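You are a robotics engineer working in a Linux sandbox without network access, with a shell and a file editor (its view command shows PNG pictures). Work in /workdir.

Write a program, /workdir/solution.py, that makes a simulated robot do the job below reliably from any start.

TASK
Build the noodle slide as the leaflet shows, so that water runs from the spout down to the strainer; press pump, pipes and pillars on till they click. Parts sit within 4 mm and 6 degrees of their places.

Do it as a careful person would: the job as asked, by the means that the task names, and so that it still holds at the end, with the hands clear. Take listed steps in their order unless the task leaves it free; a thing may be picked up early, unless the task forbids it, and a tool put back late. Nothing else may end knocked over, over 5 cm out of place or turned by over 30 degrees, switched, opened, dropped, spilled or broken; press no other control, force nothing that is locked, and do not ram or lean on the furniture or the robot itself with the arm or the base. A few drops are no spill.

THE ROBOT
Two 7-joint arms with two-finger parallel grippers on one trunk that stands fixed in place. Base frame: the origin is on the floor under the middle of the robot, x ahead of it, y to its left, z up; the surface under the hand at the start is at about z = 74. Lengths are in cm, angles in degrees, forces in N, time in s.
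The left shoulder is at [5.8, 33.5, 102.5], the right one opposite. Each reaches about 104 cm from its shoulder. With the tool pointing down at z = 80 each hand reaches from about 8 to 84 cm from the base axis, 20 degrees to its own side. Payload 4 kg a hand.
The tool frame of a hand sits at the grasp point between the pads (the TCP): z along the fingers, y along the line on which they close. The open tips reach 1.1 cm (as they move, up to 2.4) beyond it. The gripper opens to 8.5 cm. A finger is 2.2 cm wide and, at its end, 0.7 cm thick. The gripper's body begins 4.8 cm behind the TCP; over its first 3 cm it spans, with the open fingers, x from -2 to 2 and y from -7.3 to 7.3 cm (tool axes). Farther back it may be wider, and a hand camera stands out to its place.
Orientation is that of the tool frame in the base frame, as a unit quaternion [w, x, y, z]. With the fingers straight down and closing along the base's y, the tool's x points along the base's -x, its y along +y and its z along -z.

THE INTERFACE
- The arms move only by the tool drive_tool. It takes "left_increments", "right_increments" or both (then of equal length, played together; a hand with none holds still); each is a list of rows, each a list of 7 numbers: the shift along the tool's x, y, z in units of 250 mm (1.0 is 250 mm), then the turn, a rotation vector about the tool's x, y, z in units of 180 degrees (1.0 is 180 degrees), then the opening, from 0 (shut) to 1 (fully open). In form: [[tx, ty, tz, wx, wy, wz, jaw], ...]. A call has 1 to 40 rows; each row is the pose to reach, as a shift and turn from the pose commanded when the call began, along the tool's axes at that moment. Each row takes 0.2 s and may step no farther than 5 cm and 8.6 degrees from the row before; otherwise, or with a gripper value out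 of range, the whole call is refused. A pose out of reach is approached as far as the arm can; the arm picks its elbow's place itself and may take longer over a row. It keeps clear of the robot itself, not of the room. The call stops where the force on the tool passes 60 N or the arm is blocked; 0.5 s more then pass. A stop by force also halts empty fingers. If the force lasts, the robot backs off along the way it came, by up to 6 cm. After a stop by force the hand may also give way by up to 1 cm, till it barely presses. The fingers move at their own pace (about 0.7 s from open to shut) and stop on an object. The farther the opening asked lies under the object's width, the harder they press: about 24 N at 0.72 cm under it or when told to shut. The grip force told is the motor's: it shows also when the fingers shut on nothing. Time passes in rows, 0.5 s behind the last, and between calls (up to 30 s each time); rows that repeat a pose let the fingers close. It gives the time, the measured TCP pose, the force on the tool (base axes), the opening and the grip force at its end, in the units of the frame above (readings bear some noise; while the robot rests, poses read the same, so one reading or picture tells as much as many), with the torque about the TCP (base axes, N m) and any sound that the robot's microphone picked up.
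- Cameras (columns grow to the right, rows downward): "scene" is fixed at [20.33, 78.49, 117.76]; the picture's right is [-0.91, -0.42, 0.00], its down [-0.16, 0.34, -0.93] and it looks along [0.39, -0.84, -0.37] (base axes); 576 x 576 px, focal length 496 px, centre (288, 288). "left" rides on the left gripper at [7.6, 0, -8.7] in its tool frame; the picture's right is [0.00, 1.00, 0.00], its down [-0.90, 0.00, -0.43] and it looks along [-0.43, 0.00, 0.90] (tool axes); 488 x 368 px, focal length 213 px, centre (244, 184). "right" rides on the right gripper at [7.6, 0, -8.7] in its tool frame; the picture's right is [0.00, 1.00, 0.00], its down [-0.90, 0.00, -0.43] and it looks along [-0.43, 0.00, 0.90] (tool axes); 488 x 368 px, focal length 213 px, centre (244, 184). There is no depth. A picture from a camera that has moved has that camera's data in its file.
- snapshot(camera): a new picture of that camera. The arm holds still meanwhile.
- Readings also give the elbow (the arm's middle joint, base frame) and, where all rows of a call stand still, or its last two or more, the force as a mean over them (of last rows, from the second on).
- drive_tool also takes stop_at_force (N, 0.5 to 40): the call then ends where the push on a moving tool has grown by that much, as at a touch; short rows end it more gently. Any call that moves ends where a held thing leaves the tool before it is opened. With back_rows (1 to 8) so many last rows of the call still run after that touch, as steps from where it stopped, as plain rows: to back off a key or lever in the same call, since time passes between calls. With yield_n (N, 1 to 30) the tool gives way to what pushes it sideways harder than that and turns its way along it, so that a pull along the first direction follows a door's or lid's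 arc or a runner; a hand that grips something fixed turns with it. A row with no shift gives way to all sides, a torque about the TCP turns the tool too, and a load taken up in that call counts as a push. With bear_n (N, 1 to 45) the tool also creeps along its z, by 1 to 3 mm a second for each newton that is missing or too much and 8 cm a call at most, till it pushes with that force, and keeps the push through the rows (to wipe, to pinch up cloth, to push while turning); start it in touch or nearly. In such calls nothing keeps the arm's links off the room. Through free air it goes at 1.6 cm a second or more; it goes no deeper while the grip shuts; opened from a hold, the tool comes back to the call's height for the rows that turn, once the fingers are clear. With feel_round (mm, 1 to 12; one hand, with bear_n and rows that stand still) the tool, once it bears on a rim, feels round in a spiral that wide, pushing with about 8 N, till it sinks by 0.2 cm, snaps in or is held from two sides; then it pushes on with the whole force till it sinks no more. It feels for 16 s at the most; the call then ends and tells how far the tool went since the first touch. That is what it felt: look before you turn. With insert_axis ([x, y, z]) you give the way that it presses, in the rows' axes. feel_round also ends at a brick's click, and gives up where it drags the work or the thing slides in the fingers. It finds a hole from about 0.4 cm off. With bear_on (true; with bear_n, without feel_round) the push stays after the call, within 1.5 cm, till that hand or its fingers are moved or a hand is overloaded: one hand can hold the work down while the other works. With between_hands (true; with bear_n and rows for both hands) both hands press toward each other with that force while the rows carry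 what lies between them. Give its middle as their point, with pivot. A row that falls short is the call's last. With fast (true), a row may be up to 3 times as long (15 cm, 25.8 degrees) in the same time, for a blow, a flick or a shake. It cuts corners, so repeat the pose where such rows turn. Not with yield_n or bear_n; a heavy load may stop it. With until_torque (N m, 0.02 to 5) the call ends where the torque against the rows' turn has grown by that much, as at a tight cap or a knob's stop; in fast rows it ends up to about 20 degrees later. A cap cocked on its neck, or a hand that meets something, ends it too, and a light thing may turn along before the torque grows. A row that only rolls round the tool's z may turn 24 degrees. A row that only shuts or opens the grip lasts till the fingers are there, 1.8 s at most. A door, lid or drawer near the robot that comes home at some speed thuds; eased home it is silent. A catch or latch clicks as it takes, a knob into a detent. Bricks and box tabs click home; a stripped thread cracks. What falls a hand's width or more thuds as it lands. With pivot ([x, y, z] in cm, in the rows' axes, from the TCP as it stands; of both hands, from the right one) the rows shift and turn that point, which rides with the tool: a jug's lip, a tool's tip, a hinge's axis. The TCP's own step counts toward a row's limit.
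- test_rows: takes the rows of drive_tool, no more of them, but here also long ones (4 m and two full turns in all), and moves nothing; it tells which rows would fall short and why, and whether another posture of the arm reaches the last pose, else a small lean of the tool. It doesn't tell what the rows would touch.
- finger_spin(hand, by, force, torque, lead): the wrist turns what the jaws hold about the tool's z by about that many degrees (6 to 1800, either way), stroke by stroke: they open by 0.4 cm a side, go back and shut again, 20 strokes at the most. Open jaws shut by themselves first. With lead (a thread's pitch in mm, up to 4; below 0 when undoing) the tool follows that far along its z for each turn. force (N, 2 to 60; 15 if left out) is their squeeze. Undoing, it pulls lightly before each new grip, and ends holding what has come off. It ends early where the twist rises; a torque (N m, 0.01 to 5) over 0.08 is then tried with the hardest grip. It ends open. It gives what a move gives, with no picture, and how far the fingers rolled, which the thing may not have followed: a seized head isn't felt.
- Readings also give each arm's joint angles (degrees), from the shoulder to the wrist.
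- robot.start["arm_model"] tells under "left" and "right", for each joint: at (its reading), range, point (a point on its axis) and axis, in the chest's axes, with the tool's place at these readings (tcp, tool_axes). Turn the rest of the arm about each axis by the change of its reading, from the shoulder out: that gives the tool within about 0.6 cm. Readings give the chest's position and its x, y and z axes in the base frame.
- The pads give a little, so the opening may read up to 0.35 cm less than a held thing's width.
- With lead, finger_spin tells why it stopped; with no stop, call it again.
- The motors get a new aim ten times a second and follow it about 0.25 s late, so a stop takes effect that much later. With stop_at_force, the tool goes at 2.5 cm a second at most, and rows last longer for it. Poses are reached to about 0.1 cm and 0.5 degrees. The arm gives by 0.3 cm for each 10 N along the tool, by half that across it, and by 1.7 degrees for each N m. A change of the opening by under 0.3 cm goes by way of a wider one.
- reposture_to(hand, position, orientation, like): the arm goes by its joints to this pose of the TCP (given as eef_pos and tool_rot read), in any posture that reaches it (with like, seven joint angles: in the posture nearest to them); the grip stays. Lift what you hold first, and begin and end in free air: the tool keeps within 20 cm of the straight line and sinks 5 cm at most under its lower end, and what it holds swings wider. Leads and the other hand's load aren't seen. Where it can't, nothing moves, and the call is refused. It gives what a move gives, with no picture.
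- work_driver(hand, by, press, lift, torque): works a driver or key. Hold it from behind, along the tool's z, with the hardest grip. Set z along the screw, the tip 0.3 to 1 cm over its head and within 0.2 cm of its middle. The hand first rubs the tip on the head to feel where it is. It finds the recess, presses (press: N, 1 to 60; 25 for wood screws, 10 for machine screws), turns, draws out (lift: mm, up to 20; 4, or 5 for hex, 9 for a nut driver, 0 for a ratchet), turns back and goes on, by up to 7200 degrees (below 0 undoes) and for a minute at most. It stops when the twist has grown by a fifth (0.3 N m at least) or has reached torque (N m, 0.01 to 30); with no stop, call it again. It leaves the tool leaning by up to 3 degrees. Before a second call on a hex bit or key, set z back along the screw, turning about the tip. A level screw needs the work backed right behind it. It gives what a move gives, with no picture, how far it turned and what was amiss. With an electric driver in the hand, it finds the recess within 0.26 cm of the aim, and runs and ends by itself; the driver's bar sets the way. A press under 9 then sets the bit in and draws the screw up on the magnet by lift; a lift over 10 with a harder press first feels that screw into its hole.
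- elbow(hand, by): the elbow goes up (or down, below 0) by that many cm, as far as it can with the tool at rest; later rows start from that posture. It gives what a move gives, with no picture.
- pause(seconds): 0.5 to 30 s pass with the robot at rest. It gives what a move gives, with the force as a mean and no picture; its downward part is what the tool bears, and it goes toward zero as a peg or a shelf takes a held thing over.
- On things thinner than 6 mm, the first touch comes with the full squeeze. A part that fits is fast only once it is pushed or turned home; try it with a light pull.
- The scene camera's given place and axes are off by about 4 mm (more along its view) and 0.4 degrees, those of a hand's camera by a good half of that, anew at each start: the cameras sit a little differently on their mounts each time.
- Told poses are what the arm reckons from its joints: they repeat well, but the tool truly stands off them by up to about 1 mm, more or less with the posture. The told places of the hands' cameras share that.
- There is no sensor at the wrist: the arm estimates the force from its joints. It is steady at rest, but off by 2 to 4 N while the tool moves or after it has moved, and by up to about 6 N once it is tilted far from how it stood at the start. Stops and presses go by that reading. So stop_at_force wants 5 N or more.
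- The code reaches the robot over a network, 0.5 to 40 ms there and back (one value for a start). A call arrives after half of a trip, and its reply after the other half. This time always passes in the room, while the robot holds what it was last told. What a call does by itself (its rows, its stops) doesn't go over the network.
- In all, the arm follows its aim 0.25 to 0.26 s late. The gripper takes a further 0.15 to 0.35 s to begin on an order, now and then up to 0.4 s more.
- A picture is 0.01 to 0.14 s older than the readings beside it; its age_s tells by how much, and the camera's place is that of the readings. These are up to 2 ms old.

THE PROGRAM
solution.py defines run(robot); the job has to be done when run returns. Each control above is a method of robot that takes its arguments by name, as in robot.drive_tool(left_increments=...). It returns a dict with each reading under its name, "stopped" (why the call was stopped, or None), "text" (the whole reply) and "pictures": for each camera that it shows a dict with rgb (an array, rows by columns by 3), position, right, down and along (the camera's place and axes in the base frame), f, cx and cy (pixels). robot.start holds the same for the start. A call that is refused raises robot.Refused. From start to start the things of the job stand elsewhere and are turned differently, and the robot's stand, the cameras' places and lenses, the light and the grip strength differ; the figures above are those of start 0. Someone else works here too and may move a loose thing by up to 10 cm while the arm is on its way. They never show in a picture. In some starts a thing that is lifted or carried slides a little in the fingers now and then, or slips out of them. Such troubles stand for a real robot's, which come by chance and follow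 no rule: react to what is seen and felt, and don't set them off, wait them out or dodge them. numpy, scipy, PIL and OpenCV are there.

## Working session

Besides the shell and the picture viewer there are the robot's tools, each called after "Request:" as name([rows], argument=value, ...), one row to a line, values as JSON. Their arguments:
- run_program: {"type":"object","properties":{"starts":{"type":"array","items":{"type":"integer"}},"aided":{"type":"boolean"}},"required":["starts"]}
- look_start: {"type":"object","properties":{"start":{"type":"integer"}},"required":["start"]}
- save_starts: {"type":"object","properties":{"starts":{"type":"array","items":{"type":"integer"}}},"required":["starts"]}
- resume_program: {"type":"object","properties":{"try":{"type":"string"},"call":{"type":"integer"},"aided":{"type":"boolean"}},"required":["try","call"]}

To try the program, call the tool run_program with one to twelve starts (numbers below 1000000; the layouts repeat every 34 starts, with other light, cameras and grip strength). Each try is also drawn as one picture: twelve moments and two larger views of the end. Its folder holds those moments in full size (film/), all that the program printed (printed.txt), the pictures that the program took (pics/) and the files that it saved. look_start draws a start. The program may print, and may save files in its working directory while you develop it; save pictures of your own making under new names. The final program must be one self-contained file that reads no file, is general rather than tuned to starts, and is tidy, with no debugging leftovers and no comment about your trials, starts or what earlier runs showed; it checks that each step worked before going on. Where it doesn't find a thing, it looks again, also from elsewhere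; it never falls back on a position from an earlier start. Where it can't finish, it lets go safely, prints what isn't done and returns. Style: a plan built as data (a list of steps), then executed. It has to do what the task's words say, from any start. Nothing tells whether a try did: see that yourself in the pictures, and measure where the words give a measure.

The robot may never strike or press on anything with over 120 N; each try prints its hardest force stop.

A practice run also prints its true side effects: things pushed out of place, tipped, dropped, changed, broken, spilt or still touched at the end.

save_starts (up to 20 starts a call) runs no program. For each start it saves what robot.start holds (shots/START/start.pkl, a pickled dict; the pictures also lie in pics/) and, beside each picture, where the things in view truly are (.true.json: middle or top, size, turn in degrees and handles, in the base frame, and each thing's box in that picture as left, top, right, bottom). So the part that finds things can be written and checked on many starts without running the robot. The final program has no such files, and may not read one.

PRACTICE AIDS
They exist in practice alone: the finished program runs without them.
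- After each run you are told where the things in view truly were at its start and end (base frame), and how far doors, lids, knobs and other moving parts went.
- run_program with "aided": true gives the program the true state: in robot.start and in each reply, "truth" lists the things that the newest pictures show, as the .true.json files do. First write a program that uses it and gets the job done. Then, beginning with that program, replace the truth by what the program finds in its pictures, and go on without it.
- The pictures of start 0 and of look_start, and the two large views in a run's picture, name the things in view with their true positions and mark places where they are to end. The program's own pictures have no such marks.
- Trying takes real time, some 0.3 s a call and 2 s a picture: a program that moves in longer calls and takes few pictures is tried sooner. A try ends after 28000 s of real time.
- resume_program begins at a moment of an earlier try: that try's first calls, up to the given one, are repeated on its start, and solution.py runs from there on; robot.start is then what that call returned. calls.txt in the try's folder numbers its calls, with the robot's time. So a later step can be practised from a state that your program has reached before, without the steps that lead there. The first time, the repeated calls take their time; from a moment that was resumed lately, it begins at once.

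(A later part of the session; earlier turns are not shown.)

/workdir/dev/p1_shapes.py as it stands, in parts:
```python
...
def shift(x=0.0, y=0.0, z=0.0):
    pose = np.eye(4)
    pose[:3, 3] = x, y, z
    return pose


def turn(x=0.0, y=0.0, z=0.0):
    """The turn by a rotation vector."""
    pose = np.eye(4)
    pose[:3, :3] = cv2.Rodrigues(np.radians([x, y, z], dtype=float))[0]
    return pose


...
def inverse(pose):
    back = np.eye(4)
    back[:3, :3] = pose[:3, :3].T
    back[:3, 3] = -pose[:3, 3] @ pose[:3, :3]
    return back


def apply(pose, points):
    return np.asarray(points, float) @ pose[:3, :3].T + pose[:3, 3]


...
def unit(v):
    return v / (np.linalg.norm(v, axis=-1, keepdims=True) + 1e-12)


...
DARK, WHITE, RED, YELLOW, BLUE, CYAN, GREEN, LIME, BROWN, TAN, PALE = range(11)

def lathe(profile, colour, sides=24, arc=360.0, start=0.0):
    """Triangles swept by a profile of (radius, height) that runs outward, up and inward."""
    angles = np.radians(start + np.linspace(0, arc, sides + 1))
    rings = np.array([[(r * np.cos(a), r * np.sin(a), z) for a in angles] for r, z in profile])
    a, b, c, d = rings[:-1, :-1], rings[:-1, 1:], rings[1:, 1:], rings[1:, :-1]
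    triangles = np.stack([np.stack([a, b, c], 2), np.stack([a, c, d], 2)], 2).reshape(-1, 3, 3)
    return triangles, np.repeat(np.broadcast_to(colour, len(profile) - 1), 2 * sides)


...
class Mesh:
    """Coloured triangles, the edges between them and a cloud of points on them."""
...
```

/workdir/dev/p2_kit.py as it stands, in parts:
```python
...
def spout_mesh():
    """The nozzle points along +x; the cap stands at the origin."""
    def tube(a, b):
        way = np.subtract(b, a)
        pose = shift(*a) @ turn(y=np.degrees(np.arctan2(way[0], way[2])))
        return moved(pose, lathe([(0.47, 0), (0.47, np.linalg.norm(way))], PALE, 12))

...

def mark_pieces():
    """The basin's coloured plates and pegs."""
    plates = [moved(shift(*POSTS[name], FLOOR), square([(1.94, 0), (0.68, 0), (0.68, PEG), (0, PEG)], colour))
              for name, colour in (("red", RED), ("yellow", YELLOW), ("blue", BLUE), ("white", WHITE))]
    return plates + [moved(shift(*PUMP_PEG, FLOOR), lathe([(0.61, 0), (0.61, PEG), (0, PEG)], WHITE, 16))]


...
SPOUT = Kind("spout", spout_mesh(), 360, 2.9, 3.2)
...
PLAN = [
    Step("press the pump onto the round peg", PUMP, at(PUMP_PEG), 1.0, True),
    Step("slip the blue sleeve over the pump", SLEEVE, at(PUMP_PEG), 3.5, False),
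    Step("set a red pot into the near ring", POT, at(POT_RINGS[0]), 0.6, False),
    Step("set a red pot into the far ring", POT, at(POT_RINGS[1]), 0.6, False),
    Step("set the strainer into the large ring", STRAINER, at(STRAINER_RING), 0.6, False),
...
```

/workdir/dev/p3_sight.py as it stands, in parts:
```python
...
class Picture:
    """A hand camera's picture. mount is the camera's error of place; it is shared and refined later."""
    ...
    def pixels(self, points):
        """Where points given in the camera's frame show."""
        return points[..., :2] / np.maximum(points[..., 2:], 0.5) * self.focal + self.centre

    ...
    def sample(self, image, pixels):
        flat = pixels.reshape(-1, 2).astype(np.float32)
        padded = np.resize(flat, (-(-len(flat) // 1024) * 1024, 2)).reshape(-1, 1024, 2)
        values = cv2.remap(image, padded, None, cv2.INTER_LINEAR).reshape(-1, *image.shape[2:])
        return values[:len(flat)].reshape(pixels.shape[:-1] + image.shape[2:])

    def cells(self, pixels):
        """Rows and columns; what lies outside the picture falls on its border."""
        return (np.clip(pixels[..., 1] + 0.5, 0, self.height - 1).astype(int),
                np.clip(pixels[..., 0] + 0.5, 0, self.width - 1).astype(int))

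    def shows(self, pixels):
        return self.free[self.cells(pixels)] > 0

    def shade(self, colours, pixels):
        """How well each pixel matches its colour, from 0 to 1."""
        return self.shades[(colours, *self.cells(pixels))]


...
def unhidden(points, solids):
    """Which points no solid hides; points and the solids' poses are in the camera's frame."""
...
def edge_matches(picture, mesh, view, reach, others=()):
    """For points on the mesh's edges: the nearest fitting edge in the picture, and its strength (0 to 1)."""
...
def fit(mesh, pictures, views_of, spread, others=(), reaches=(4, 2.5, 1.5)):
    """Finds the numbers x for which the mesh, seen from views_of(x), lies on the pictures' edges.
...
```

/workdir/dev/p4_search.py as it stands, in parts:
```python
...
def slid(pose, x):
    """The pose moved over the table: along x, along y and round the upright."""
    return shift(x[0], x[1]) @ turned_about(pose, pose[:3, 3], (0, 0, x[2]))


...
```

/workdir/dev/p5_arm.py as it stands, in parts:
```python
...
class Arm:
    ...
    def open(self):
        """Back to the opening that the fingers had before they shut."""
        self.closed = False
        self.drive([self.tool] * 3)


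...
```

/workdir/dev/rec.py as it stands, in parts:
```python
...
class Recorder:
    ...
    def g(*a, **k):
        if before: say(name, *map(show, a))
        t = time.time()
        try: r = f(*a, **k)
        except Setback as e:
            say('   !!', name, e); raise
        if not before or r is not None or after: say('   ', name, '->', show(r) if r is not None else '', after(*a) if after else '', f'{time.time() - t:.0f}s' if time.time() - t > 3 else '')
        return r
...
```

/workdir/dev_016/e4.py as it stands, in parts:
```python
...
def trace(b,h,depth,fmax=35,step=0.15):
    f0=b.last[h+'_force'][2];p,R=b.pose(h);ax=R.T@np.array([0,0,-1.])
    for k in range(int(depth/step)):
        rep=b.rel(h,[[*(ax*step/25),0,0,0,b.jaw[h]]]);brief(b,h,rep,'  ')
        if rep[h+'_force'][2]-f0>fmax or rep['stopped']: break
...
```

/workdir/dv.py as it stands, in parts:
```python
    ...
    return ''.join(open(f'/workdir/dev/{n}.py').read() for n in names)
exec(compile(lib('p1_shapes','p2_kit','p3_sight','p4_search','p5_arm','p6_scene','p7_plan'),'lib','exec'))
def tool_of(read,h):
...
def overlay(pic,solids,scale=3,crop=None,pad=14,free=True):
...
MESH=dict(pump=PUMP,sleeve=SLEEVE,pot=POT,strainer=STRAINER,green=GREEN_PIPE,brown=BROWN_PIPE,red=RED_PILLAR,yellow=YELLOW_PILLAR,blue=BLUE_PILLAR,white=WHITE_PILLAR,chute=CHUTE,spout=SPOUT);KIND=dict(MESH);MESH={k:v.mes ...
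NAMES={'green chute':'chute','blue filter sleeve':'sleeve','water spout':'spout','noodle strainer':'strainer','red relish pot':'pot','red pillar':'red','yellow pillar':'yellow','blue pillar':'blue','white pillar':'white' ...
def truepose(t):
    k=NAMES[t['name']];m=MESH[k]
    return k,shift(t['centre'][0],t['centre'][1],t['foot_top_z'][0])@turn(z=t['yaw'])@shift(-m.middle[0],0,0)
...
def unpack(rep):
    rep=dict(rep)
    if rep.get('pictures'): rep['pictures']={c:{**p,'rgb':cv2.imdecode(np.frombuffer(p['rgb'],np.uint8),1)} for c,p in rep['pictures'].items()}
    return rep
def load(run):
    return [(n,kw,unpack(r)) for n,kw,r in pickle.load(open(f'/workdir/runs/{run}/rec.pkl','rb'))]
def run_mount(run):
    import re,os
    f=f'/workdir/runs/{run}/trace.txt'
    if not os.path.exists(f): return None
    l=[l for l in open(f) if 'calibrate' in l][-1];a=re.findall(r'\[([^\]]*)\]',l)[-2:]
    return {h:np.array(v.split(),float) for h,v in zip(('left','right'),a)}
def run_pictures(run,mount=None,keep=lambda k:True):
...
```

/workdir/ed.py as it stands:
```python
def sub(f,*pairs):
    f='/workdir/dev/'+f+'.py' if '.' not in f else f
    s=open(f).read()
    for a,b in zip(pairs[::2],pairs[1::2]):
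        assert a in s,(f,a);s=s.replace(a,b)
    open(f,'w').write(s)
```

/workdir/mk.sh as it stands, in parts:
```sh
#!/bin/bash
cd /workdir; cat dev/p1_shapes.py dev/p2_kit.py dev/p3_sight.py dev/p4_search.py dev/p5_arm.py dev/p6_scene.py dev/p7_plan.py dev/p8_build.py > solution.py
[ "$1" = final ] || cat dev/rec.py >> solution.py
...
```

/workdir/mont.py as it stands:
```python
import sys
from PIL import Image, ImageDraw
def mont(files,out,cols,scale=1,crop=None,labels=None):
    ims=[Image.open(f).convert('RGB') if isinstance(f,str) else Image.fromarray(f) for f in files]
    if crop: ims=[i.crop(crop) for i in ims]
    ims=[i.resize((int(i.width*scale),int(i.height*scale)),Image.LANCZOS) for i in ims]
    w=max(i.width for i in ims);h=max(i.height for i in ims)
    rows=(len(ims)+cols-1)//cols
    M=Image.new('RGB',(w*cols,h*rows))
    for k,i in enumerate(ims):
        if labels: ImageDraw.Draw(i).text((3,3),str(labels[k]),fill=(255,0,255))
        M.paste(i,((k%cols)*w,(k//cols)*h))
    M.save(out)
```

```bash
cd /workdir; cat > t36.py <<'E'
from dv import *
ims=[];lab=[]
for run,lo,hi,B,Y in (('021_start39',406,426,shift(56.48,-2.97,74),151),('021_start41',379,391,shift(61.42,-8.01,74),148)):
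    P,mount=run_pictures(run,keep=lambda k:lo<=k<=hi)
    for p in P:
        tr=[t for t in p.truth or [] if 'spout' in t['name']]
        T=B@PLAN[-1].place
        im=overlay(p,[(SPOUT.mesh,T)],3,True,22,free=False)
        ims.append(im);lab.append(f"{run[-2:]} {p.call} {tr[0]['yaw'] if tr else ''}")
mont(ims,'v/a.png',5,0.8,labels=lab)
E
python t36.py
```

```text
(no output)
```

View /workdir/v/a.png

```text
read_image /workdir/v/a.png failed: ret.returncode=1, ret.stderr=b'convert: the picture is 5855x2649 pixels; each side may be at most 4096\n'
```

```bash
cd /workdir; sed -i 's/        ims.append(im);lab/        im=cv2.resize(im,None,fx=300\/max(im.shape[:2]),fy=300\/max(im.shape[:2]),interpolation=cv2.INTER_AREA);ims.append(im);lab/; s/5,0.8,labels/5,1.0,labels/' t36.py; python t36.py
```

```text
(no output)
```

View /workdir/v/a.png

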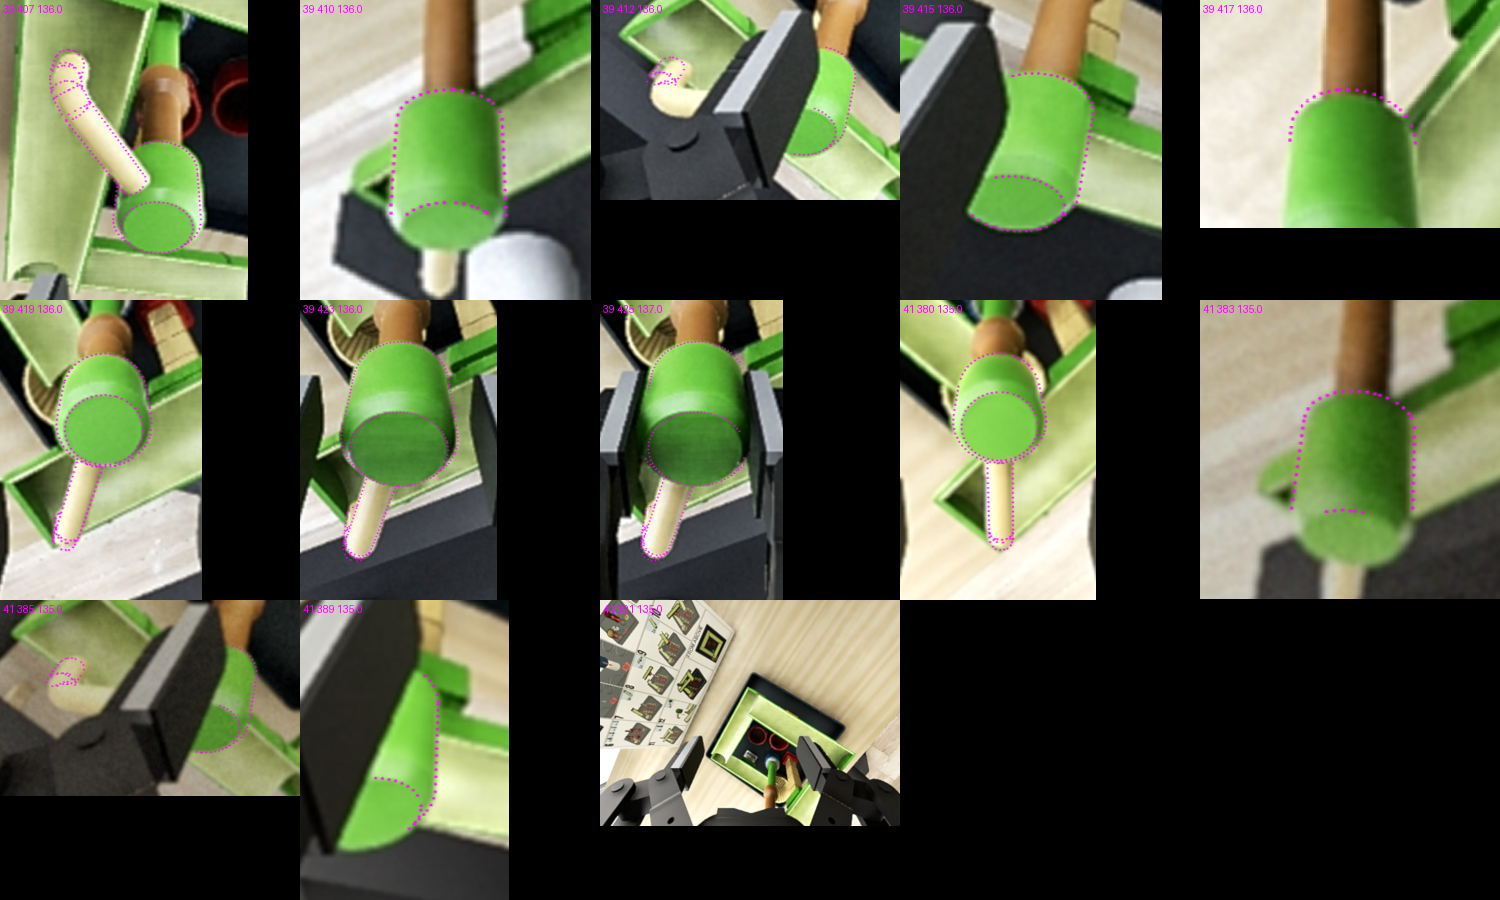

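```bash
cd /workdir; awk '/^\[52[0-9]\] attempt  set the spout/{f=1} f' runs/021_start39/trace.txt | grep -v "track_basin\|74\.[78].\] yaw\|78\.[12].\] yaw\|8[126]\.[0-9 ]*\] yaw\|89\.9.\] yaw\|90\.[0-9 ]*\] yaw" | cut -c1-170 | head -70; echo; awk '/attempt  set a chute on the yellow/{f=1} f' runs/021_start42/trace.txt | grep -v "track_basin" | cut -c1-190 | head -8;  awk '/attempt  set the spout/{f=1} f' runs/021_start42/trace.txt | grep -v "track_basin" | cut -c1-170 | head -36
```

```text
[525] attempt  set the spout on the brown pipe, over the top chute 0
[525] pick  T(0.0 left spout <[52.04  1.51 95.67] yaw148.0 lean0.2> tilt0 o4.7 [0.  0.  2.9] 0 0)
[527]     relocate ->  spout<[52.02  1.55 95.67] yaw150.3 lean0.2> 
[529]       {'stop_at_force': 9.0} -> [52.04, 1.56, 98.53] F[1.1, -1.4, 1.2] w4.74  
[533]     pick ->  w3.15 hold <[ 0.07  0.01 -0.09] yaw-14.1 lean0.4> 10s
[537]     check_hold -> ([-0.    0.    0.02 -0.01 -0.31 -0.03] 0.58)
[539]       {'stop_at_force': 8.0} -> [52.09, 1.51, 98.65] F[1.2, -0.1, 0.1] w3.15 stopped in row 11 (left hand): the force on the tool changed by as muc 
[539]     seat -> True gap 0.04 9s
[542]     misfit -> ((0.43 0.58 <[52.    1.54 95.53] yaw134.9 lean0.1>) 0.20)  
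[542]     fit_part ->   22s
[544]     unwind ->  [-29.9   6.4   3.6  93.7  -0.7  80.2   8.8] 
[550]     unwind ->  [-29.7   5.9   3.1  93.8  -0.3  80.3   7.7] 
[554]     misfit -> ((0.43 0.52 <[52.03  1.51 95.65] yaw148.9 lean0.6>) 3.09)  
[554] attempt  set the spout on the brown pipe, over the top chute 0
[554] pick  T(0.0 left spout <[52.03  1.51 95.65] yaw148.9 lean0.6> tilt0 o4.7 [0.  0.  2.9] 0 0)
[556]     relocate ->  spout<[52.02  1.47 95.65] yaw149.4 lean0.6> 
[558]       {'stop_at_force': 9.0} -> [52.1, 1.56, 98.47] F[0.0, -0.8, 1.3] w4.74  
[562]     pick ->  w3.15 hold <[ 0.08  0.02 -0.11] yaw-14.0 lean0.5> 10s
[566]     check_hold -> ([ 0.11  0.    0.02 -0.01 -0.08  0.02] 0.08)
[566]    !! seat the spout has shifted in the fingers
[566]    !! fit_part the spout has shifted in the fingers
[566]    !! attempt the spout has shifted in the fingers
[570]     check_hold -> ([ 0.03  0.01  0.01 -0.01  0.01 -0.02] 0.10)
[572]       {'stop_at_force': 8.0} -> [52.25, 1.39, 100.22] F[4.2, -1.1, -0.5] w3.11 stopped in row 5 (left hand): the force on the tool changed by as much 
[575]     relocate ->  spout<[52.03  1.53 95.65] yaw137.1 lean0.6> 
[575]     set_down ->   8s
[575] look_again 
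[592]     misfit -> ((0.38 0.42 <[58.01  5.48 77.98] yaw179.9 lean0.2>) 0.22)  4s
[592]     misfit -> ((0.32 0.42 <[54.33 -5.52 74.67] yaw0.1 lean0.4>) 0.15)  
[592]     misfit -> ((0.26 0.43 <[59.95 -3.37 74.68] yaw0.1 lean0.4>) 0.13)  
[592]     misfit -> ((0.33 0.47 <[47.36  6.53 74.66] yaw0.1 lean0.3>) 0.08)  
[592]     find_parts ->  spout:[52.   1.5] 
[592] attempt  set the spout on the brown pipe, over the top chute 0
[592] pick  T(0.1 left spout <[52.01  1.45 95.65] yaw135.8 lean0.6> tilt0 o4.7 [0.  0.  2.9] 0 0)
[595]     relocate ->  spout<[52.    1.55 95.65] yaw137.1 lean0.6> 
[597]       {'stop_at_force': 9.0} -> [51.96, 1.55, 98.47] F[0.7, -0.9, 0.0] w4.74  
[601]     pick ->  w3.18 hold <[-0.02  0.01 -0.15] yaw1.3 lean0.1> 13s
[605]     check_hold -> ([ 0.    0.02  0.01 -0.   -0.01 -0.11] 0.51)
[607]       {'stop_at_force': 8.0} -> [52.05, 1.52, 98.64] F[0.1, 0.2, 0.5] w3.18 stopped in row 12 (left hand): the force on the tool changed by as muc 
[607]     seat -> True gap -0.02 7s
[610]     misfit -> ((0.42 0.56 <[51.99  1.6  95.47] yaw133.9 lean0.3>) 0.27)  
[610]     fit_part ->   23s
[620]     misfit -> ((0.49 0.59 <[52.03  1.53 95.68] yaw147.0 lean0.4>) 2.66)  
[620] attempt  set the spout on the brown pipe, over the top chute 0
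[620] pick  T(0.0 left spout <[52.03  1.53 95.68] yaw147.0 lean0.4> tilt0 o4.7 [0.  0.  2.9] 0 0)
[622]     relocate ->  spout<[52.02  1.54 95.68] yaw148.2 lean0.4> 
[624]       {'stop_at_force': 9.0} -> [52.08, 1.57, 98.54] F[0.9, 0.4, 0.3] w4.74  
[628]     pick ->  w3.15 hold <[-0.05  0.03 -0.1 ] yaw-13.6 lean0.3> 9s
[632]     check_hold -> ([-0.01  0.    0.02  0.04 -0.17  0.05] 0.56)
[634]       {'stop_at_force': 8.0} -> [52.0, 1.62, 98.61] F[1.6, -0.3, 1.9] w3.15 stopped in row 11 (left hand): the force on the tool changed by as muc 
[634]     seat -> True gap -0.01 8s
[637]     misfit -> ((0.43 0.58 <[52.01  1.56 95.54] yaw132.4 lean0.1>) 0.59)  
[637]     fit_part ->   20s
[647]     misfit -> ((0.44 0.54 <[52.03  1.54 95.66] yaw149.9 lean0.6>) 3.31)  
[647] attempt  set the spout on the brown pipe, over the top chute 0
[647] pick  T(0.0 left spout <[52.03  1.54 95.66] yaw149.9 lean0.6> tilt0 o4.7 [0.  0.  2.9] 0 0)
[649]     relocate ->  spout<[52.02  1.58 95.66] yaw149.6 lean0.6> 
[651]       {'stop_at_force': 9.0} -> [52.01, 1.66, 98.58] F[1.4, -1.9, 0.6] w4.74  
[655]     pick ->  w3.15 hold <[-0.06  0.03 -0.05] yaw-29.5 lean0.3> 9s
[659]     check_hold -> ([-0.   -0.01  0.02  0.04  0.08 15.92] 0.64)
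[661]       {'stop_at_force': 8.0} -> [52.0, 1.52, 98.55] F[1.0, -0.5, 0.9] w3.15 stopped in row 11 (left hand): the force on the tool changed by as muc 
[661]     seat -> True gap -0.01 8s
[664]     misfit -> ((0.17 0.46 <[51.96  1.58 95.56] yaw135.0 lean0.4>) 0.08)  
[664]     fit_part ->   19s
[674]     misfit -> ((0.49 0.59 <[52.01  1.54 95.7 ] yaw146.2 lean0.3>) 2.50)  
[674] attempt  set the spout on the brown pipe, over the top chute 0
[674] pick  T(0.0 left spout <[52.01  1.54 95.7 ] yaw146.2 lean0.3> tilt0 o4.7 [0.  0.  2.9] 0 0)
[676]     relocate ->  spout<[52.01  1.54 95.7 ] yaw146.5 lean0.3> 
[678]       {'stop_at_force': 9.0} -> [52.04, 1.58, 98.63] F[0.9, -0.4, 0.1] w4.66  
[682]     pick ->  w3.18 hold <[-0.02  0.02 -0.12] yaw18.2 lean0.2> 11s

[311] attempt  set a chute on the yellow pillar 0
[311] pick  T(3.7 left chute <[61.06 21.73 74.  ] yaw-92.2 lean0.0> tilt6 o5.1 [0.  0.  3.7] 0 0)
[316]     relocate ->  chute<[61.35 21.62 74.  ] yaw-92.8 lean0.0> 
[318]       {'stop_at_force': 9.0} -> [61.51, 21.65, 78.08] F[-0.5, -1.6, 3.5] w5.12 stopped in row 6 (left hand): the force on the tool changed by as much 
[318]    !! pick the hand touched something on its way to the chute
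[318]    !! fit_part the hand touched something on its way to the chute
[318]    !! attempt the hand touched something on its way to the chute
[320] look_again 
[394] attempt  set the spout on the brown pipe, over the top chute 0
[394] pick  T(0.4 right spout <[39.74 27.01 74.  ] yaw121.5 lean0.0> tilt0 o4.7 [0.  0.  2.9] 0 0)
[398]     relocate ->  spout<[40.   27.09 74.  ] yaw123.6 lean0.0> 
[400]       {'stop_at_force': 9.0} -> [39.98, 27.04, 76.85] F[-0.2, 0.2, 1.7] w4.72  
[404]     pick ->  w3.2 hold <[-0.03 -0.03  0.09] yaw2.4 lean0.2> 8s
[408]     check_hold -> ([ 0.01  0.   -0.01  0.    0.03 -0.13] 0.36)
[410]       {'stop_at_force': 8.0} -> [52.01, -3.5, 98.57] F[-2.5, -0.4, 0.9] w3.2 stopped in row 12 (right hand): the force on the tool changed by as mu 
[410]     seat -> True gap 0.17 12s
[413]     misfit -> ((0.35 0.49 <[51.92 -3.4  95.82] yaw139.0 lean0.2>) 1.01)  
[413]    !! fit_part the spout doesn't sit right
[413]    !! attempt the spout doesn't sit right
[413] look_again 
[431]     misfit -> ((0.28 0.33 <[64.79 -9.8  82.02] yaw89.6 lean1.9>) 0.43)  
[431]     misfit -> ((0.28 0.34 <[ 54.73 -16.54  86.06] yaw-0.4 lean0.3>) 0.11)  
[431]     misfit -> ((0.26 0.36 <[47.94 -6.28 90.41] yaw-90.5 lean1.7>) 0.51)  
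[431]     misfit -> ((0.30 0.34 <[58.02  0.27 77.99] yaw179.8 lean1.4>) 0.30)  
[431]     misfit -> ((0.26 0.34 <[ 54.34 -10.56  74.7 ] yaw-0.6 lean0.7>) 0.25)  
[431]     misfit -> ((0.21 0.35 <[59.91 -8.63 74.76] yaw-0.6 lean0.5>) 0.38)  
[431]     misfit -> ((0.25 0.40 <[47.46  1.46 74.74] yaw-0.6 lean0.2>) 0.17)  
[431]     find_parts ->  spout:[52.  -3.5] 
[431] attempt  set the spout on the brown pipe, over the top chute 0
[431] pick  T(0.0 left spout <[51.99 -3.46 95.82] yaw137.2 lean0.2> tilt0 o4.7 [0.  0.  2.9] 0 0)
[434]     relocate ->  spout<[52.11 -3.49 95.82] yaw138.7 lean0.2> 
[436]       {'stop_at_force': 9.0} -> [52.15, -3.42, 98.71] F[-0.3, -1.8, 0.5] w4.72  
[440]     pick ->  w3.2 hold <[ 0.06 -0.06 -0.11] yaw2.3 lean0.2> 14s
[444]     check_hold -> ([-0.12  0.03  0.19  0.01 -0.29  0.04] 0.42)
[446]       {'stop_at_force': 8.0} -> [52.0, -3.68, 98.79] F[-2.2, -0.5, 0.5] w3.2 stopped in row 11 (left hand): the force on the tool changed by as muc 
[446]     seat -> True gap -0.01 8s
[449]     misfit -> ((0.34 0.47 <[51.91 -3.45 95.47] yaw132.9 lean0.4>) 0.33)  
[449]     fit_part ->   27s
[459]     misfit -> ((0.29 0.35 <[64.83 -9.78 82.12] yaw89.6 lean0.0>) 0.34)  
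[459]     misfit -> ((0.30 0.36 <[ 54.75 -16.57  86.07] yaw-0.5 lean0.6>) 0.13)  
[459]     misfit -> ((0.36 0.44 <[47.97 -6.34 90.2 ] yaw-90.6 lean0.2>) 0.25)  
[459]     misfit -> ((0.31 0.36 <[58.05  0.43 78.06] yaw179.9 lean1.3>) 0.30)  
[459]     misfit -> ((0.27 0.34 <[ 54.34 -10.61  74.48] yaw-0.4 lean0.4>) 0.10)  
[459]     misfit -> ((0.23 0.38 <[59.99 -8.45 74.94] yaw-0.4 lean6.0>) 1.33)  
```

```bash
cd /workdir; cat > t37.py <<'E'
# dataset of close pictures of the spout with truth
from dv import *
import os
D=[]
for d in sorted(glob.glob('runs/01[3-9]*')+glob.glob('runs/02*')):
    run=d[5:]
    if not os.path.exists(d+'/rec.pkl') or not os.path.exists(d+'/trace.txt'): continue
    try: mount=run_mount(run)
    except Exception: continue
    L=pickle.load(open(d+'/rec.pkl','rb'));s=unpack(L[0][2])
    w={h:s[h+'_grip_width'] for h in mount};g={h:Picture(s['pictures'][h],w[h],mount[h]).gains for h in mount};n=0
    for k,(nm,kw,r) in enumerate(L):
        for h in mount: w[h]=r.get(h+'_grip_width',w[h])
        if nm!='snapshot' or not r.get('truth'): continue
        h=kw['camera'];sh=r['pictures'][h]
        t=[t for t in r['truth'] if 'spout' in t['name']]
        if not t or t[0]['tilt']>4: continue
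        T=truepose(t[0])[1];v=T[:3,3]-np.array(sh['position'])
        if np.linalg.norm(v)<24 and v@np.array(sh['along'])>.8*np.linalg.norm(v) and n<14:
            n+=1;others=[(truepose(u)) for u in r['truth'] if u['name'] in NAMES and 'spout' not in u['name'] and u['tilt']<4]
            D.append(dict(run=run,call=k,shot=sh,w=min(w[h],8.5),mount=mount[h],gains=g[h],T=T,others=others))
pickle.dump(D,open('spout.pkl','wb'));print(len(D),len({d['run'] for d in D}))
print(Counter((round(d['w']),int(d['T'][2,3]>90)) for d in D))
E
python t37.py
```

```text
295 34
Counter({(5, 0): 74, (5, 1): 48, (8, 1): 46, (3, 1): 38, (3, 0): 31, (4, 0): 24, (6, 0): 22, (8, 0): 8, (6, 1): 4})
```

```bash
cd /workdir; cat > t38.py <<'E'
from dv import *
D=pickle.load(open('spout.pkl','rb'))
pale=SPOUT.mesh.colours==PALE
NOZ=Mesh((SPOUT.mesh.corners[pale],PALE*np.ones(pale.sum(),int)));CAP=Mesh((SPOUT.mesh.corners[~pale],SPOUT.mesh.colours[~pale]))
rng=np.random.default_rng(0);Y=np.arange(-60,61,2);R=[]
for d in D:
    p=Picture(unpack({'pictures':{'c':d['shot']}})['pictures']['c'],d['w'],d['mount'],d['gains'])
    others=[(MESH[k],T) for k,T in d['others']];back=inverse(p.pose)
    T=d['T'];x,s=fit(CAP,[p],lambda x:[back@slid(T,(x[0],x[1],0))],(.2,.2),others+[(NOZ,T)]);T=slid(T,(x[0],x[1],0))
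    row=[]
    for y in Y:
        v=back@T@turn(z=y)
        pts,n,found,st=edge_matches(p,NOZ,v,2.5,[(CAP,v)])
        miss=np.sum(p.pixels(apply(v,pts))*n,1)-found if len(pts) else np.zeros(0)
        P=apply(v,NOZ.cloud);face=np.maximum(-np.sum(unit(P)*(NOZ.normals[NOZ.cloud_faces]@v[:3,:3].T),1),0)
        px=p.pixels(P);face=face*p.shows(px)*unhidden(P,[(CAP,v)])
        row.append((len(pts),np.sum(st*np.exp(-(miss/1.5)**2)),face.sum(),np.sum(face*p.shade(np.full(len(P),PALE),px)),np.sum(face*p.glare[p.cells(px)]),np.sum(face*p.sample(p.tones,px)[:,0])))
    R.append(row)
np.save('spout_scan.npy',np.array(R))
E
time python t38.py; cat > t39.py <<'E'
import numpy as np,pickle
R=np.load('spout_scan.npy');Y=np.arange(-60,61,2);D=pickle.load(open('spout.pkl','rb'))
N,E,F,C,G,V=R.transpose(2,0,1);vis=N[:,30]>25
print('visible',vis.sum(),'of',len(N));print('edge share at truth pct',np.percentile((E/(N+1e-9))[vis,30],(1,5,25,50)),'colour',np.percentile((C/(F+1e-9))[vis,30],(1,5,25,50)))
def ev(name,S):
    e=Y[S.argmax(1)];bad=np.flatnonzero(vis&(np.abs(e)>4))
    print(name,len(bad),[(D[i]['run'][1:3]+D[i]['run'][9:],D[i]['call'],round(D[i]['w']),int(e[i])) for i in bad][:9])
for b in (0,.05,.1,.15): ev(f'edge-{b}',E-b*N)
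ev('col',C-.3*F)
for k in (.3,1): ev(f'both{k}',(E-.1*N)/np.maximum(N.max(1,keepdims=True),1)+k*(C-.3*F)/(F.max(1,keepdims=True)+1e-9))
E
python t39.py
```

```text
visible 224 of 295
edge share at truth pct [0.09213368 0.11571546 0.20711377 0.29184187] colour [0.031157   0.13320277 0.45508386 0.73083224]
edge-0 8 [('1310', 48, 5, -10), ('1611', 467, 3, -30), ('1613', 374, 5, -18), ('1613', 376, 3, -18), ('1613', 390, 8, -42), ('173', 412, 8, -42), ('1910', 48, 5, 10), ('2143', 135, 8, 18)]
edge-0.05 6 [('1310', 48, 5, -10), ('1611', 467, 3, -30), ('1613', 374, 5, -18), ('1613', 376, 3, -18), ('1910', 48, 5, 10), ('2143', 135, 8, 18)]
edge-0.1 7 [('1310', 48, 5, -10), ('1611', 467, 3, -30), ('1613', 374, 5, -18), ('1613', 376, 3, -18), ('1910', 48, 5, 10), ('2010', 48, 5, -8), ('2143', 135, 8, 18)]
edge-0.15 9 [('1310', 48, 5, -10), ('134', 371, 5, 16), ('1611', 467, 3, -30), ('1613', 374, 5, -18), ('1613', 376, 3, -18), ('1618', 427, 8, 28), ('1910', 48, 5, -10), ('2010', 48, 5, -8), ('2141', 369, 5, 60)]
col 46 [('1310', 48, 5, -30), ('134', 371, 5, -60), ('1611', 467, 3, -32), ('1612', 276, 4, -6), ('1613', 374, 5, -16), ('1613', 380, 3, 18), ('1613', 385, 5, -6), ('1613', 390, 8, -12), ('1614', 376, 5, -18)]
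both0.3 20 [('1310', 48, 5, -10), ('1611', 467, 3, -30), ('1613', 374, 5, -18), ('1613', 376, 3, -18), ('1613', 380, 3, 18), ('1614', 380, 5, -26), ('1614', 411, 5, -8), ('1616', 378, 3, -38), ('1616', 383, 5, -46)]
both1 37 [('1310', 48, 5, -26), ('1611', 467, 3, -30), ('1613', 374, 5, -18), ('1613', 376, 3, -18), ('1613', 380, 3, 18), ('1613', 385, 5, -8), ('1613', 390, 8, -10), ('1614', 376, 5, -18), ('1614', 380, 5, -22)]
real	0m29.884s
user	0m29.859s
sys	0m0.288s
```

```bash
cd /workdir; cat > t40.py <<'E'
from dv import *
D=pickle.load(open('spout.pkl','rb'));R=np.load('spout_scan.npy');Y=np.arange(-60,61,2)
N,E,F,C,G,V=R.transpose(2,0,1);vis=N[:,30]>25;e=Y[(E-.05*N).argmax(1)]
low=np.argsort(np.where(vis,E[:,30]/(N[:,30]+1e-9),9))[:12]
ims=[];lab=[]
for i in list(dict.fromkeys(list(np.flatnonzero(vis&(np.abs(e)>4)))+list(low)))[:15]:
    d=D[i];p=Picture(unpack({'pictures':{'c':d['shot']}})['pictures']['c'],d['w'],d['mount'],d['gains'])
    im=overlay(p,[(SPOUT.mesh,d['T'])],3,True,22,free=False)
    ims.append(cv2.resize(im,None,fx=300/max(im.shape[:2]),fy=300/max(im.shape[:2]),interpolation=cv2.INTER_AREA));lab.append(f"{d['run']} {d['call']} err {e[i]}")
mont(ims,'v/a.png',5,1.0,labels=lab)
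E
python t40.py
```

```text
(no output)
```

View /workdir/v/a.png

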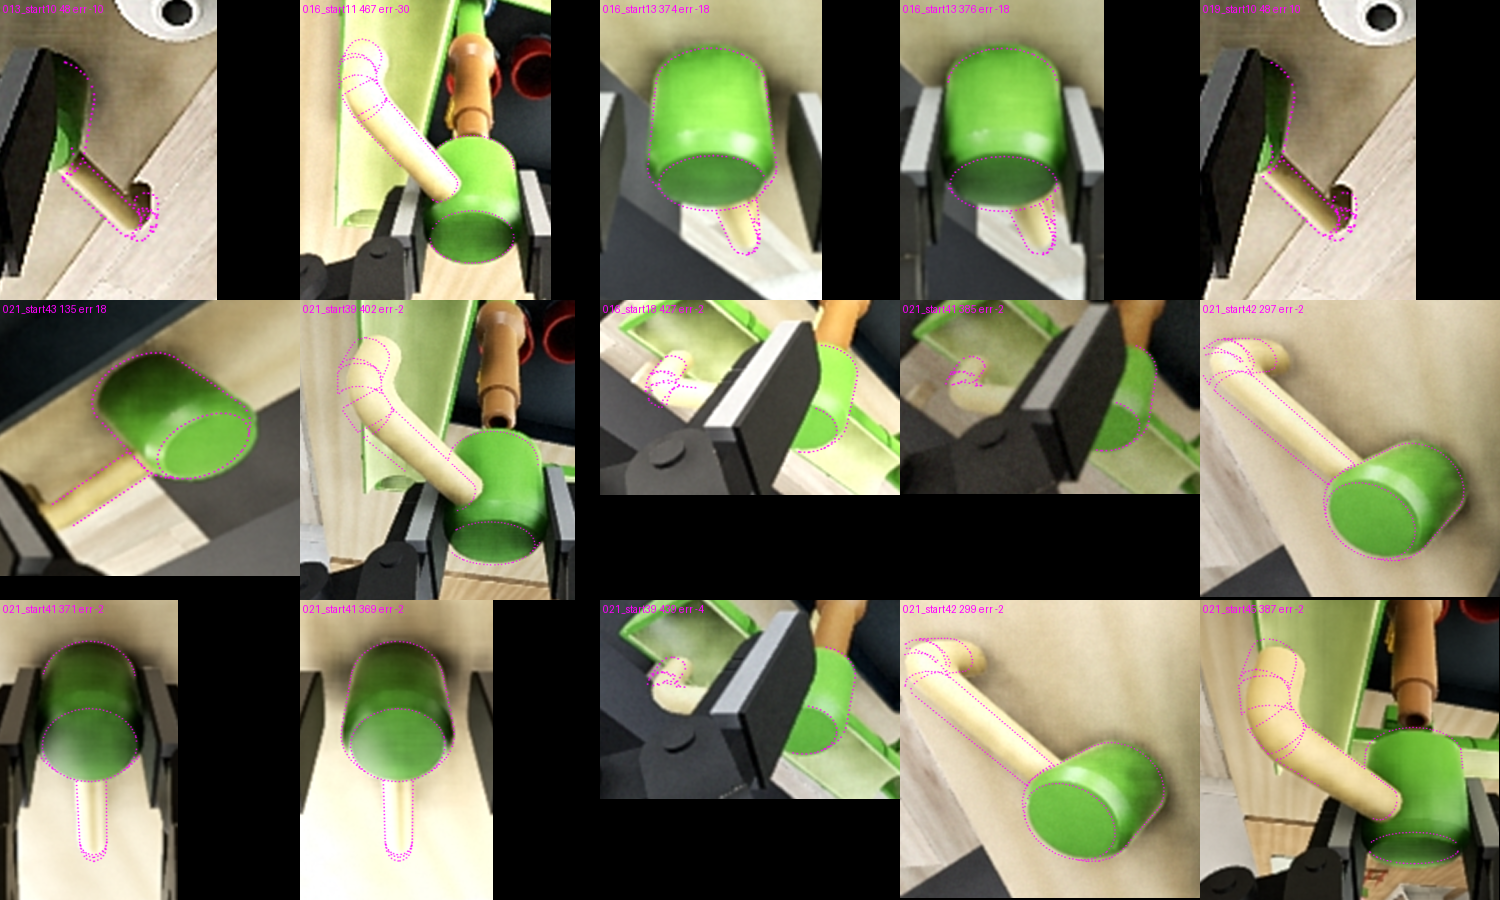

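```bash
cd /workdir; cat > t41.py <<'E'
from dv import *
D=pickle.load(open('spout.pkl','rb'))
pale=SPOUT.mesh.colours==PALE
NOZ=Mesh((SPOUT.mesh.corners[pale],PALE*np.ones(pale.sum(),int)));CAP=Mesh((SPOUT.mesh.corners[~pale],SPOUT.mesh.colours[~pale]))
Y=np.arange(-40,41,2);R=[]
for d in D:
    p=Picture(unpack({'pictures':{'c':d['shot']}})['pictures']['c'],d['w'],d['mount'],d['gains'])
    others=[(MESH[k],T) for k,T in d['others']];back=inverse(p.pose)
    T=d['T'];x,s=fit(CAP,[p],lambda x:[back@slid(T,(x[0],x[1],0))],(.2,.2),others+[(NOZ,T)]);T=slid(T,(x[0],x[1],0))
    row=[]
    for y in Y:
        v=back@T@turn(z=y);r=[]
        for reach in (2.5,4):
            pts,n,found,st=edge_matches(p,SPOUT.mesh,v,reach)
            miss=np.sum(p.pixels(apply(v,pts))*n,1)-found if len(pts) else np.zeros(0)
            e=st*np.exp(-(miss/(.6*reach))**2);nz=pts[:,0]>1.9
            r+=[nz.sum(),e[nz&(pts[:,1]>0)].sum(),e[nz&(pts[:,1]<=0)].sum()]
        row.append(r)
    R.append(row)
np.save('spout_scan2.npy',np.array(R))
E
python t41.py; cat > t42.py <<'E'
import numpy as np,pickle
R=np.load('spout_scan2.npy');Y=np.arange(-40,41,2);D=pickle.load(open('spout.pkl','rb'))
for o in (0,3):
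  N,A,B=R.transpose(2,0,1)[o:o+3];vis=N[:,20]>25
  def ev(name,S):
    e=Y[S.argmax(1)];bad=np.flatnonzero(vis&(np.abs(e)>4));Nn=np.maximum(N.max(1),1)
    gain=(S.max(1)-S[:,18:23].max(1))/Nn; 
    true=(S[:,18:23].max(1)-S[:,np.abs(Y)>=10].max(1))/Nn
    print(o,name,len(bad),[(D[i]['run'][1:3]+D[i]['run'][9:],D[i]['call'],int(e[i]),round(gain[i],2)) for i in bad][:7],'margin',np.percentile(true[vis],(5,25,50)).round(2))
  for b in (.05,.1): ev(f'sum-{b}',A+B-b*N);ev(f'geo-{b}',2*np.sqrt(A*B)-b*N);ev(f'min-{b}',2*np.minimum(A,B)-b*N)
E
python t42.py
```

```text
0 sum-0.05 4 [('1310', 48, -10, np.float64(0.01)), ('1611', 467, -30, np.float64(0.04)), ('1613', 374, -18, np.float64(0.08)), ('1613', 376, -18, np.float64(0.07))] margin [0.03 0.1  0.17]
0 geo-0.05 6 [('1611', 467, -30, np.float64(0.04)), ('1613', 374, -18, np.float64(0.05)), ('1613', 376, -18, np.float64(0.07)), ('173', 440, -6, np.float64(0.01)), ('2139', 439, -10, np.float64(0.03)), ('2145', 387, -30, np.float64(0.02))] margin [0.03 0.11 0.17]
0 min-0.05 10 [('135', 360, -30, np.float64(0.04)), ('1611', 467, -30, np.float64(0.04)), ('1613', 374, -16, np.float64(0.03)), ('1613', 376, 6, np.float64(0.08)), ('1613', 380, 6, np.float64(0.01)), ('1617', 373, -30, np.float64(0.02)), ('173', 440, -6, np.float64(0.01))] margin [0.01 0.07 0.12]
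0 sum-0.1 4 [('1310', 48, -10, np.float64(0.01)), ('1611', 467, -30, np.float64(0.04)), ('1613', 374, -18, np.float64(0.08)), ('1613', 376, -18, np.float64(0.08))] margin [0.04 0.1  0.17]
0 geo-0.1 7 [('1611', 467, -30, np.float64(0.04)), ('1613', 374, -18, np.float64(0.05)), ('1613', 376, -18, np.float64(0.08)), ('1613', 380, 8, np.float64(0.01)), ('173', 440, -6, np.float64(0.01)), ('2139', 439, 6, np.float64(0.02)), ('2145', 387, -30, np.float64(0.01))] margin [0.03 0.1  0.17]
0 min-0.1 15 [('134', 371, 18, np.float64(0.0)), ('135', 360, -30, np.float64(0.04)), ('1611', 467, -30, np.float64(0.03)), ('1613', 374, -14, np.float64(0.04)), ('1613', 376, 6, np.float64(0.09)), ('1613', 380, 40, np.float64(0.03)), ('1613', 390, 14, np.float64(0.01))] margin [-0.01  0.06  0.11]
3 sum-0.05 4 [('1310', 48, -10, np.float64(0.01)), ('1611', 467, -30, np.float64(0.07)), ('1613', 374, -18, np.float64(0.11)), ('1613', 376, -18, np.float64(0.09))] margin [0.05 0.13 0.21]
3 geo-0.05 7 [('1611', 467, -30, np.float64(0.07)), ('1613', 374, -18, np.float64(0.07)), ('1613', 376, -18, np.float64(0.09)), ('173', 440, -6, np.float64(0.01)), ('2139', 402, -32, np.float64(0.0)), ('2139', 439, -12, np.float64(0.01)), ('2145', 387, -40, np.float64(0.02))] margin [0.04 0.15 0.21]
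3 min-0.05 12 [('135', 360, -30, np.float64(0.06)), ('1515', 357, -6, np.float64(0.0)), ('1611', 467, -30, np.float64(0.08)), ('1613', 370, 6, np.float64(0.05)), ('1613', 374, -16, np.float64(0.04)), ('1613', 376, 6, np.float64(0.1)), ('1617', 139, -28, np.float64(0.02))] margin [0.01 0.1  0.17]
3 sum-0.1 4 [('1310', 48, -10, np.float64(0.01)), ('1611', 467, -30, np.float64(0.06)), ('1613', 374, -18, np.float64(0.12)), ('1613', 376, -18, np.float64(0.11))] margin [0.05 0.13 0.21]
3 geo-0.1 6 [('1611', 467, -30, np.float64(0.07)), ('1613', 374, -18, np.float64(0.08)), ('1613', 376, -18, np.float64(0.11)), ('173', 440, -6, np.float64(0.0)), ('2139', 439, 6, np.float64(0.01)), ('2145', 387, -40, np.float64(0.02))] margin [0.04 0.14 0.21]
3 min-0.1 13 [('135', 360, -30, np.float64(0.06)), ('1515', 357, -6, np.float64(0.0)), ('1611', 467, -30, np.float64(0.07)), ('1613', 370, 6, np.float64(0.05)), ('1613', 374, -16, np.float64(0.05)), ('1613', 376, 6, np.float64(0.12)), ('1613', 390, 14, np.float64(0.01))] margin [0.   0.09 0.17]
```

```bash
cd /workdir; python - <<'E'
from ed import sub
sub('p1_shapes','''def lathe(profile, colour, sides=24, arc=360.0, start=0.0):
    """Triangles swept by a profile of (radius, height) that runs outward, up and inward."""
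    angles = np.radians(start + np.linspace(0, arc, sides + 1))
    rings = np.array([[(r * np.cos(a), r * np.sin(a), z) for a in angles] for r, z in profile])
    a, b, c, d = rings[:-1, :-1], rings[:-1, 1:], rings[1:, 1:], rings[1:, :-1]
    triangles = np.stack([np.stack([a, b, c], 2), np.stack([a, c, d], 2)], 2).reshape(-1, 3, 3)
    return triangles, np.repeat(np.broadcast_to(colour, len(profile) - 1), 2 * sides)
''','''def skin(rings, colour):
    """Triangles from each ring of points to the next, and their colours."""
    a, b, c, d = rings[:-1, :-1], rings[:-1, 1:], rings[1:, 1:], rings[1:, :-1]
    triangles = np.stack([np.stack([a, b, c], 2), np.stack([a, c, d], 2)], 2).reshape(-1, 3, 3)
    return triangles, np.repeat(np.broadcast_to(colour, len(a)), 2 * a.shape[1])


def lathe(profile, colour, sides=24, arc=360.0, start=0.0):
    """The skin swept by a profile of (radius, height) that runs outward, up and inward."""
    angles = np.radians(start + np.linspace(0, arc, sides + 1))
    return skin(np.array([[(r * np.cos(a), r * np.sin(a), z) for a in angles] for r, z in profile]), colour)
''')
s=open('dev/p2_kit.py').read();a=s.index('    def tube(a, b):');b=s.index('def mark_pieces')
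open('dev/p2_kit.py','w').write(s[:a]+'''    circle = [(0, 0.47 * np.cos(a), 0.47 * np.sin(a)) for a in np.linspace(0, 2 * np.pi, 13)]
    bend = [shift(5.0, 0, 1.6) @ turn(y=angle) @ shift(z=0.8) for angle in (0, 30, 60, 90)]
    path = [bend[0] @ shift(-3.4), *bend, bend[-1] @ shift(0.9)]
    return Mesh(lathe([(0, 0), (1.61, 0), (1.61, 2.8), (1.3, 3.18), (0, 3.18)], GREEN),
                skin(np.array([apply(pose, circle) for pose in path]), PALE))


'''+s[b:])
E
sed -i 's/;T=slid(T,(x\[0\],x\[1\],0))$/;T=slid(T,(x[0]+rng.normal(0,.07),x[1]+rng.normal(0,.07),0))/; s/^Y=np.arange(-40,41,2);R=\[\]/rng=np.random.default_rng(0);Y=np.arange(-40,41,2);R=[]/' t41.py; python t41.py; cat > t42.py <<'E'
import numpy as np,pickle
R=np.load('spout_scan2.npy');Y=np.arange(-40,41,2);D=pickle.load(open('spout.pkl','rb'))
for o in (0,3):
  N,A,B=R.transpose(2,0,1)[o:o+3];vis=N[:,20]>18
  def ev(name,S):
    e=Y[S.argmax(1)];bad=np.flatnonzero((np.abs(e)>4));Nn=N.max(1)+10
    gain=(S.max(1)-S[:,18:23].max(1))/Nn; 
    true=(S[:,18:23].max(1)-S[:,np.abs(Y)>=10].max(1))/Nn
    bad=bad[np.argsort(-gain[bad])]
    print(o,name,len(bad),vis[bad].sum(),[(D[i]['run'][1:3]+D[i]['run'][9:],D[i]['call'],int(e[i]),round(float(gain[i]),2)) for i in bad][:6],'margin',np.percentile(true[vis],(5,25,50)).round(2))
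  for b in (.05,.1,.15): ev(f'sum-{b}',A+B-b*N)
E
python t42.py
```

```text
0 sum-0.05 61 7 [('2146', 365, -24, 0.14), ('2145', 400, -40, 0.12), ('1613', 376, -18, 0.12), ('2141', 389, -40, 0.11), ('134', 374, -40, 0.11), ('1618', 430, -38, 0.1)] margin [0.04 0.11 0.18]
0 sum-0.1 60 7 [('1613', 376, -18, 0.12), ('2146', 365, -24, 0.12), ('1613', 374, -18, 0.09), ('2145', 400, -40, 0.09), ('1618', 430, -38, 0.08), ('2141', 389, -40, 0.08)] margin [0.03 0.11 0.18]
0 sum-0.15 58 9 [('1613', 376, -18, 0.13), ('2146', 365, -24, 0.1), ('1613', 374, -18, 0.09), ('1618', 430, -38, 0.06), ('2143', 385, -22, 0.06), ('2145', 400, -40, 0.06)] margin [0.02 0.11 0.18]
3 sum-0.05 61 6 [('2146', 365, -40, 0.17), ('2152', 361, -40, 0.15), ('2145', 400, -40, 0.14), ('1613', 376, -18, 0.14), ('2141', 389, -40, 0.13), ('137', 346, -40, 0.13)] margin [0.04 0.14 0.24]
3 sum-0.1 56 6 [('1613', 376, -18, 0.14), ('2146', 365, -40, 0.14), ('2152', 361, -40, 0.12), ('1613', 374, -18, 0.11), ('2145', 400, -40, 0.11), ('2141', 389, -40, 0.1)] margin [0.04 0.14 0.24]
3 sum-0.15 59 8 [('1613', 376, -18, 0.14), ('2146', 365, -24, 0.11), ('1613', 374, -18, 0.11), ('2152', 361, -40, 0.09), ('1618', 430, -38, 0.08), ('2145', 400, -40, 0.07)] margin [0.03 0.14 0.23]
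```

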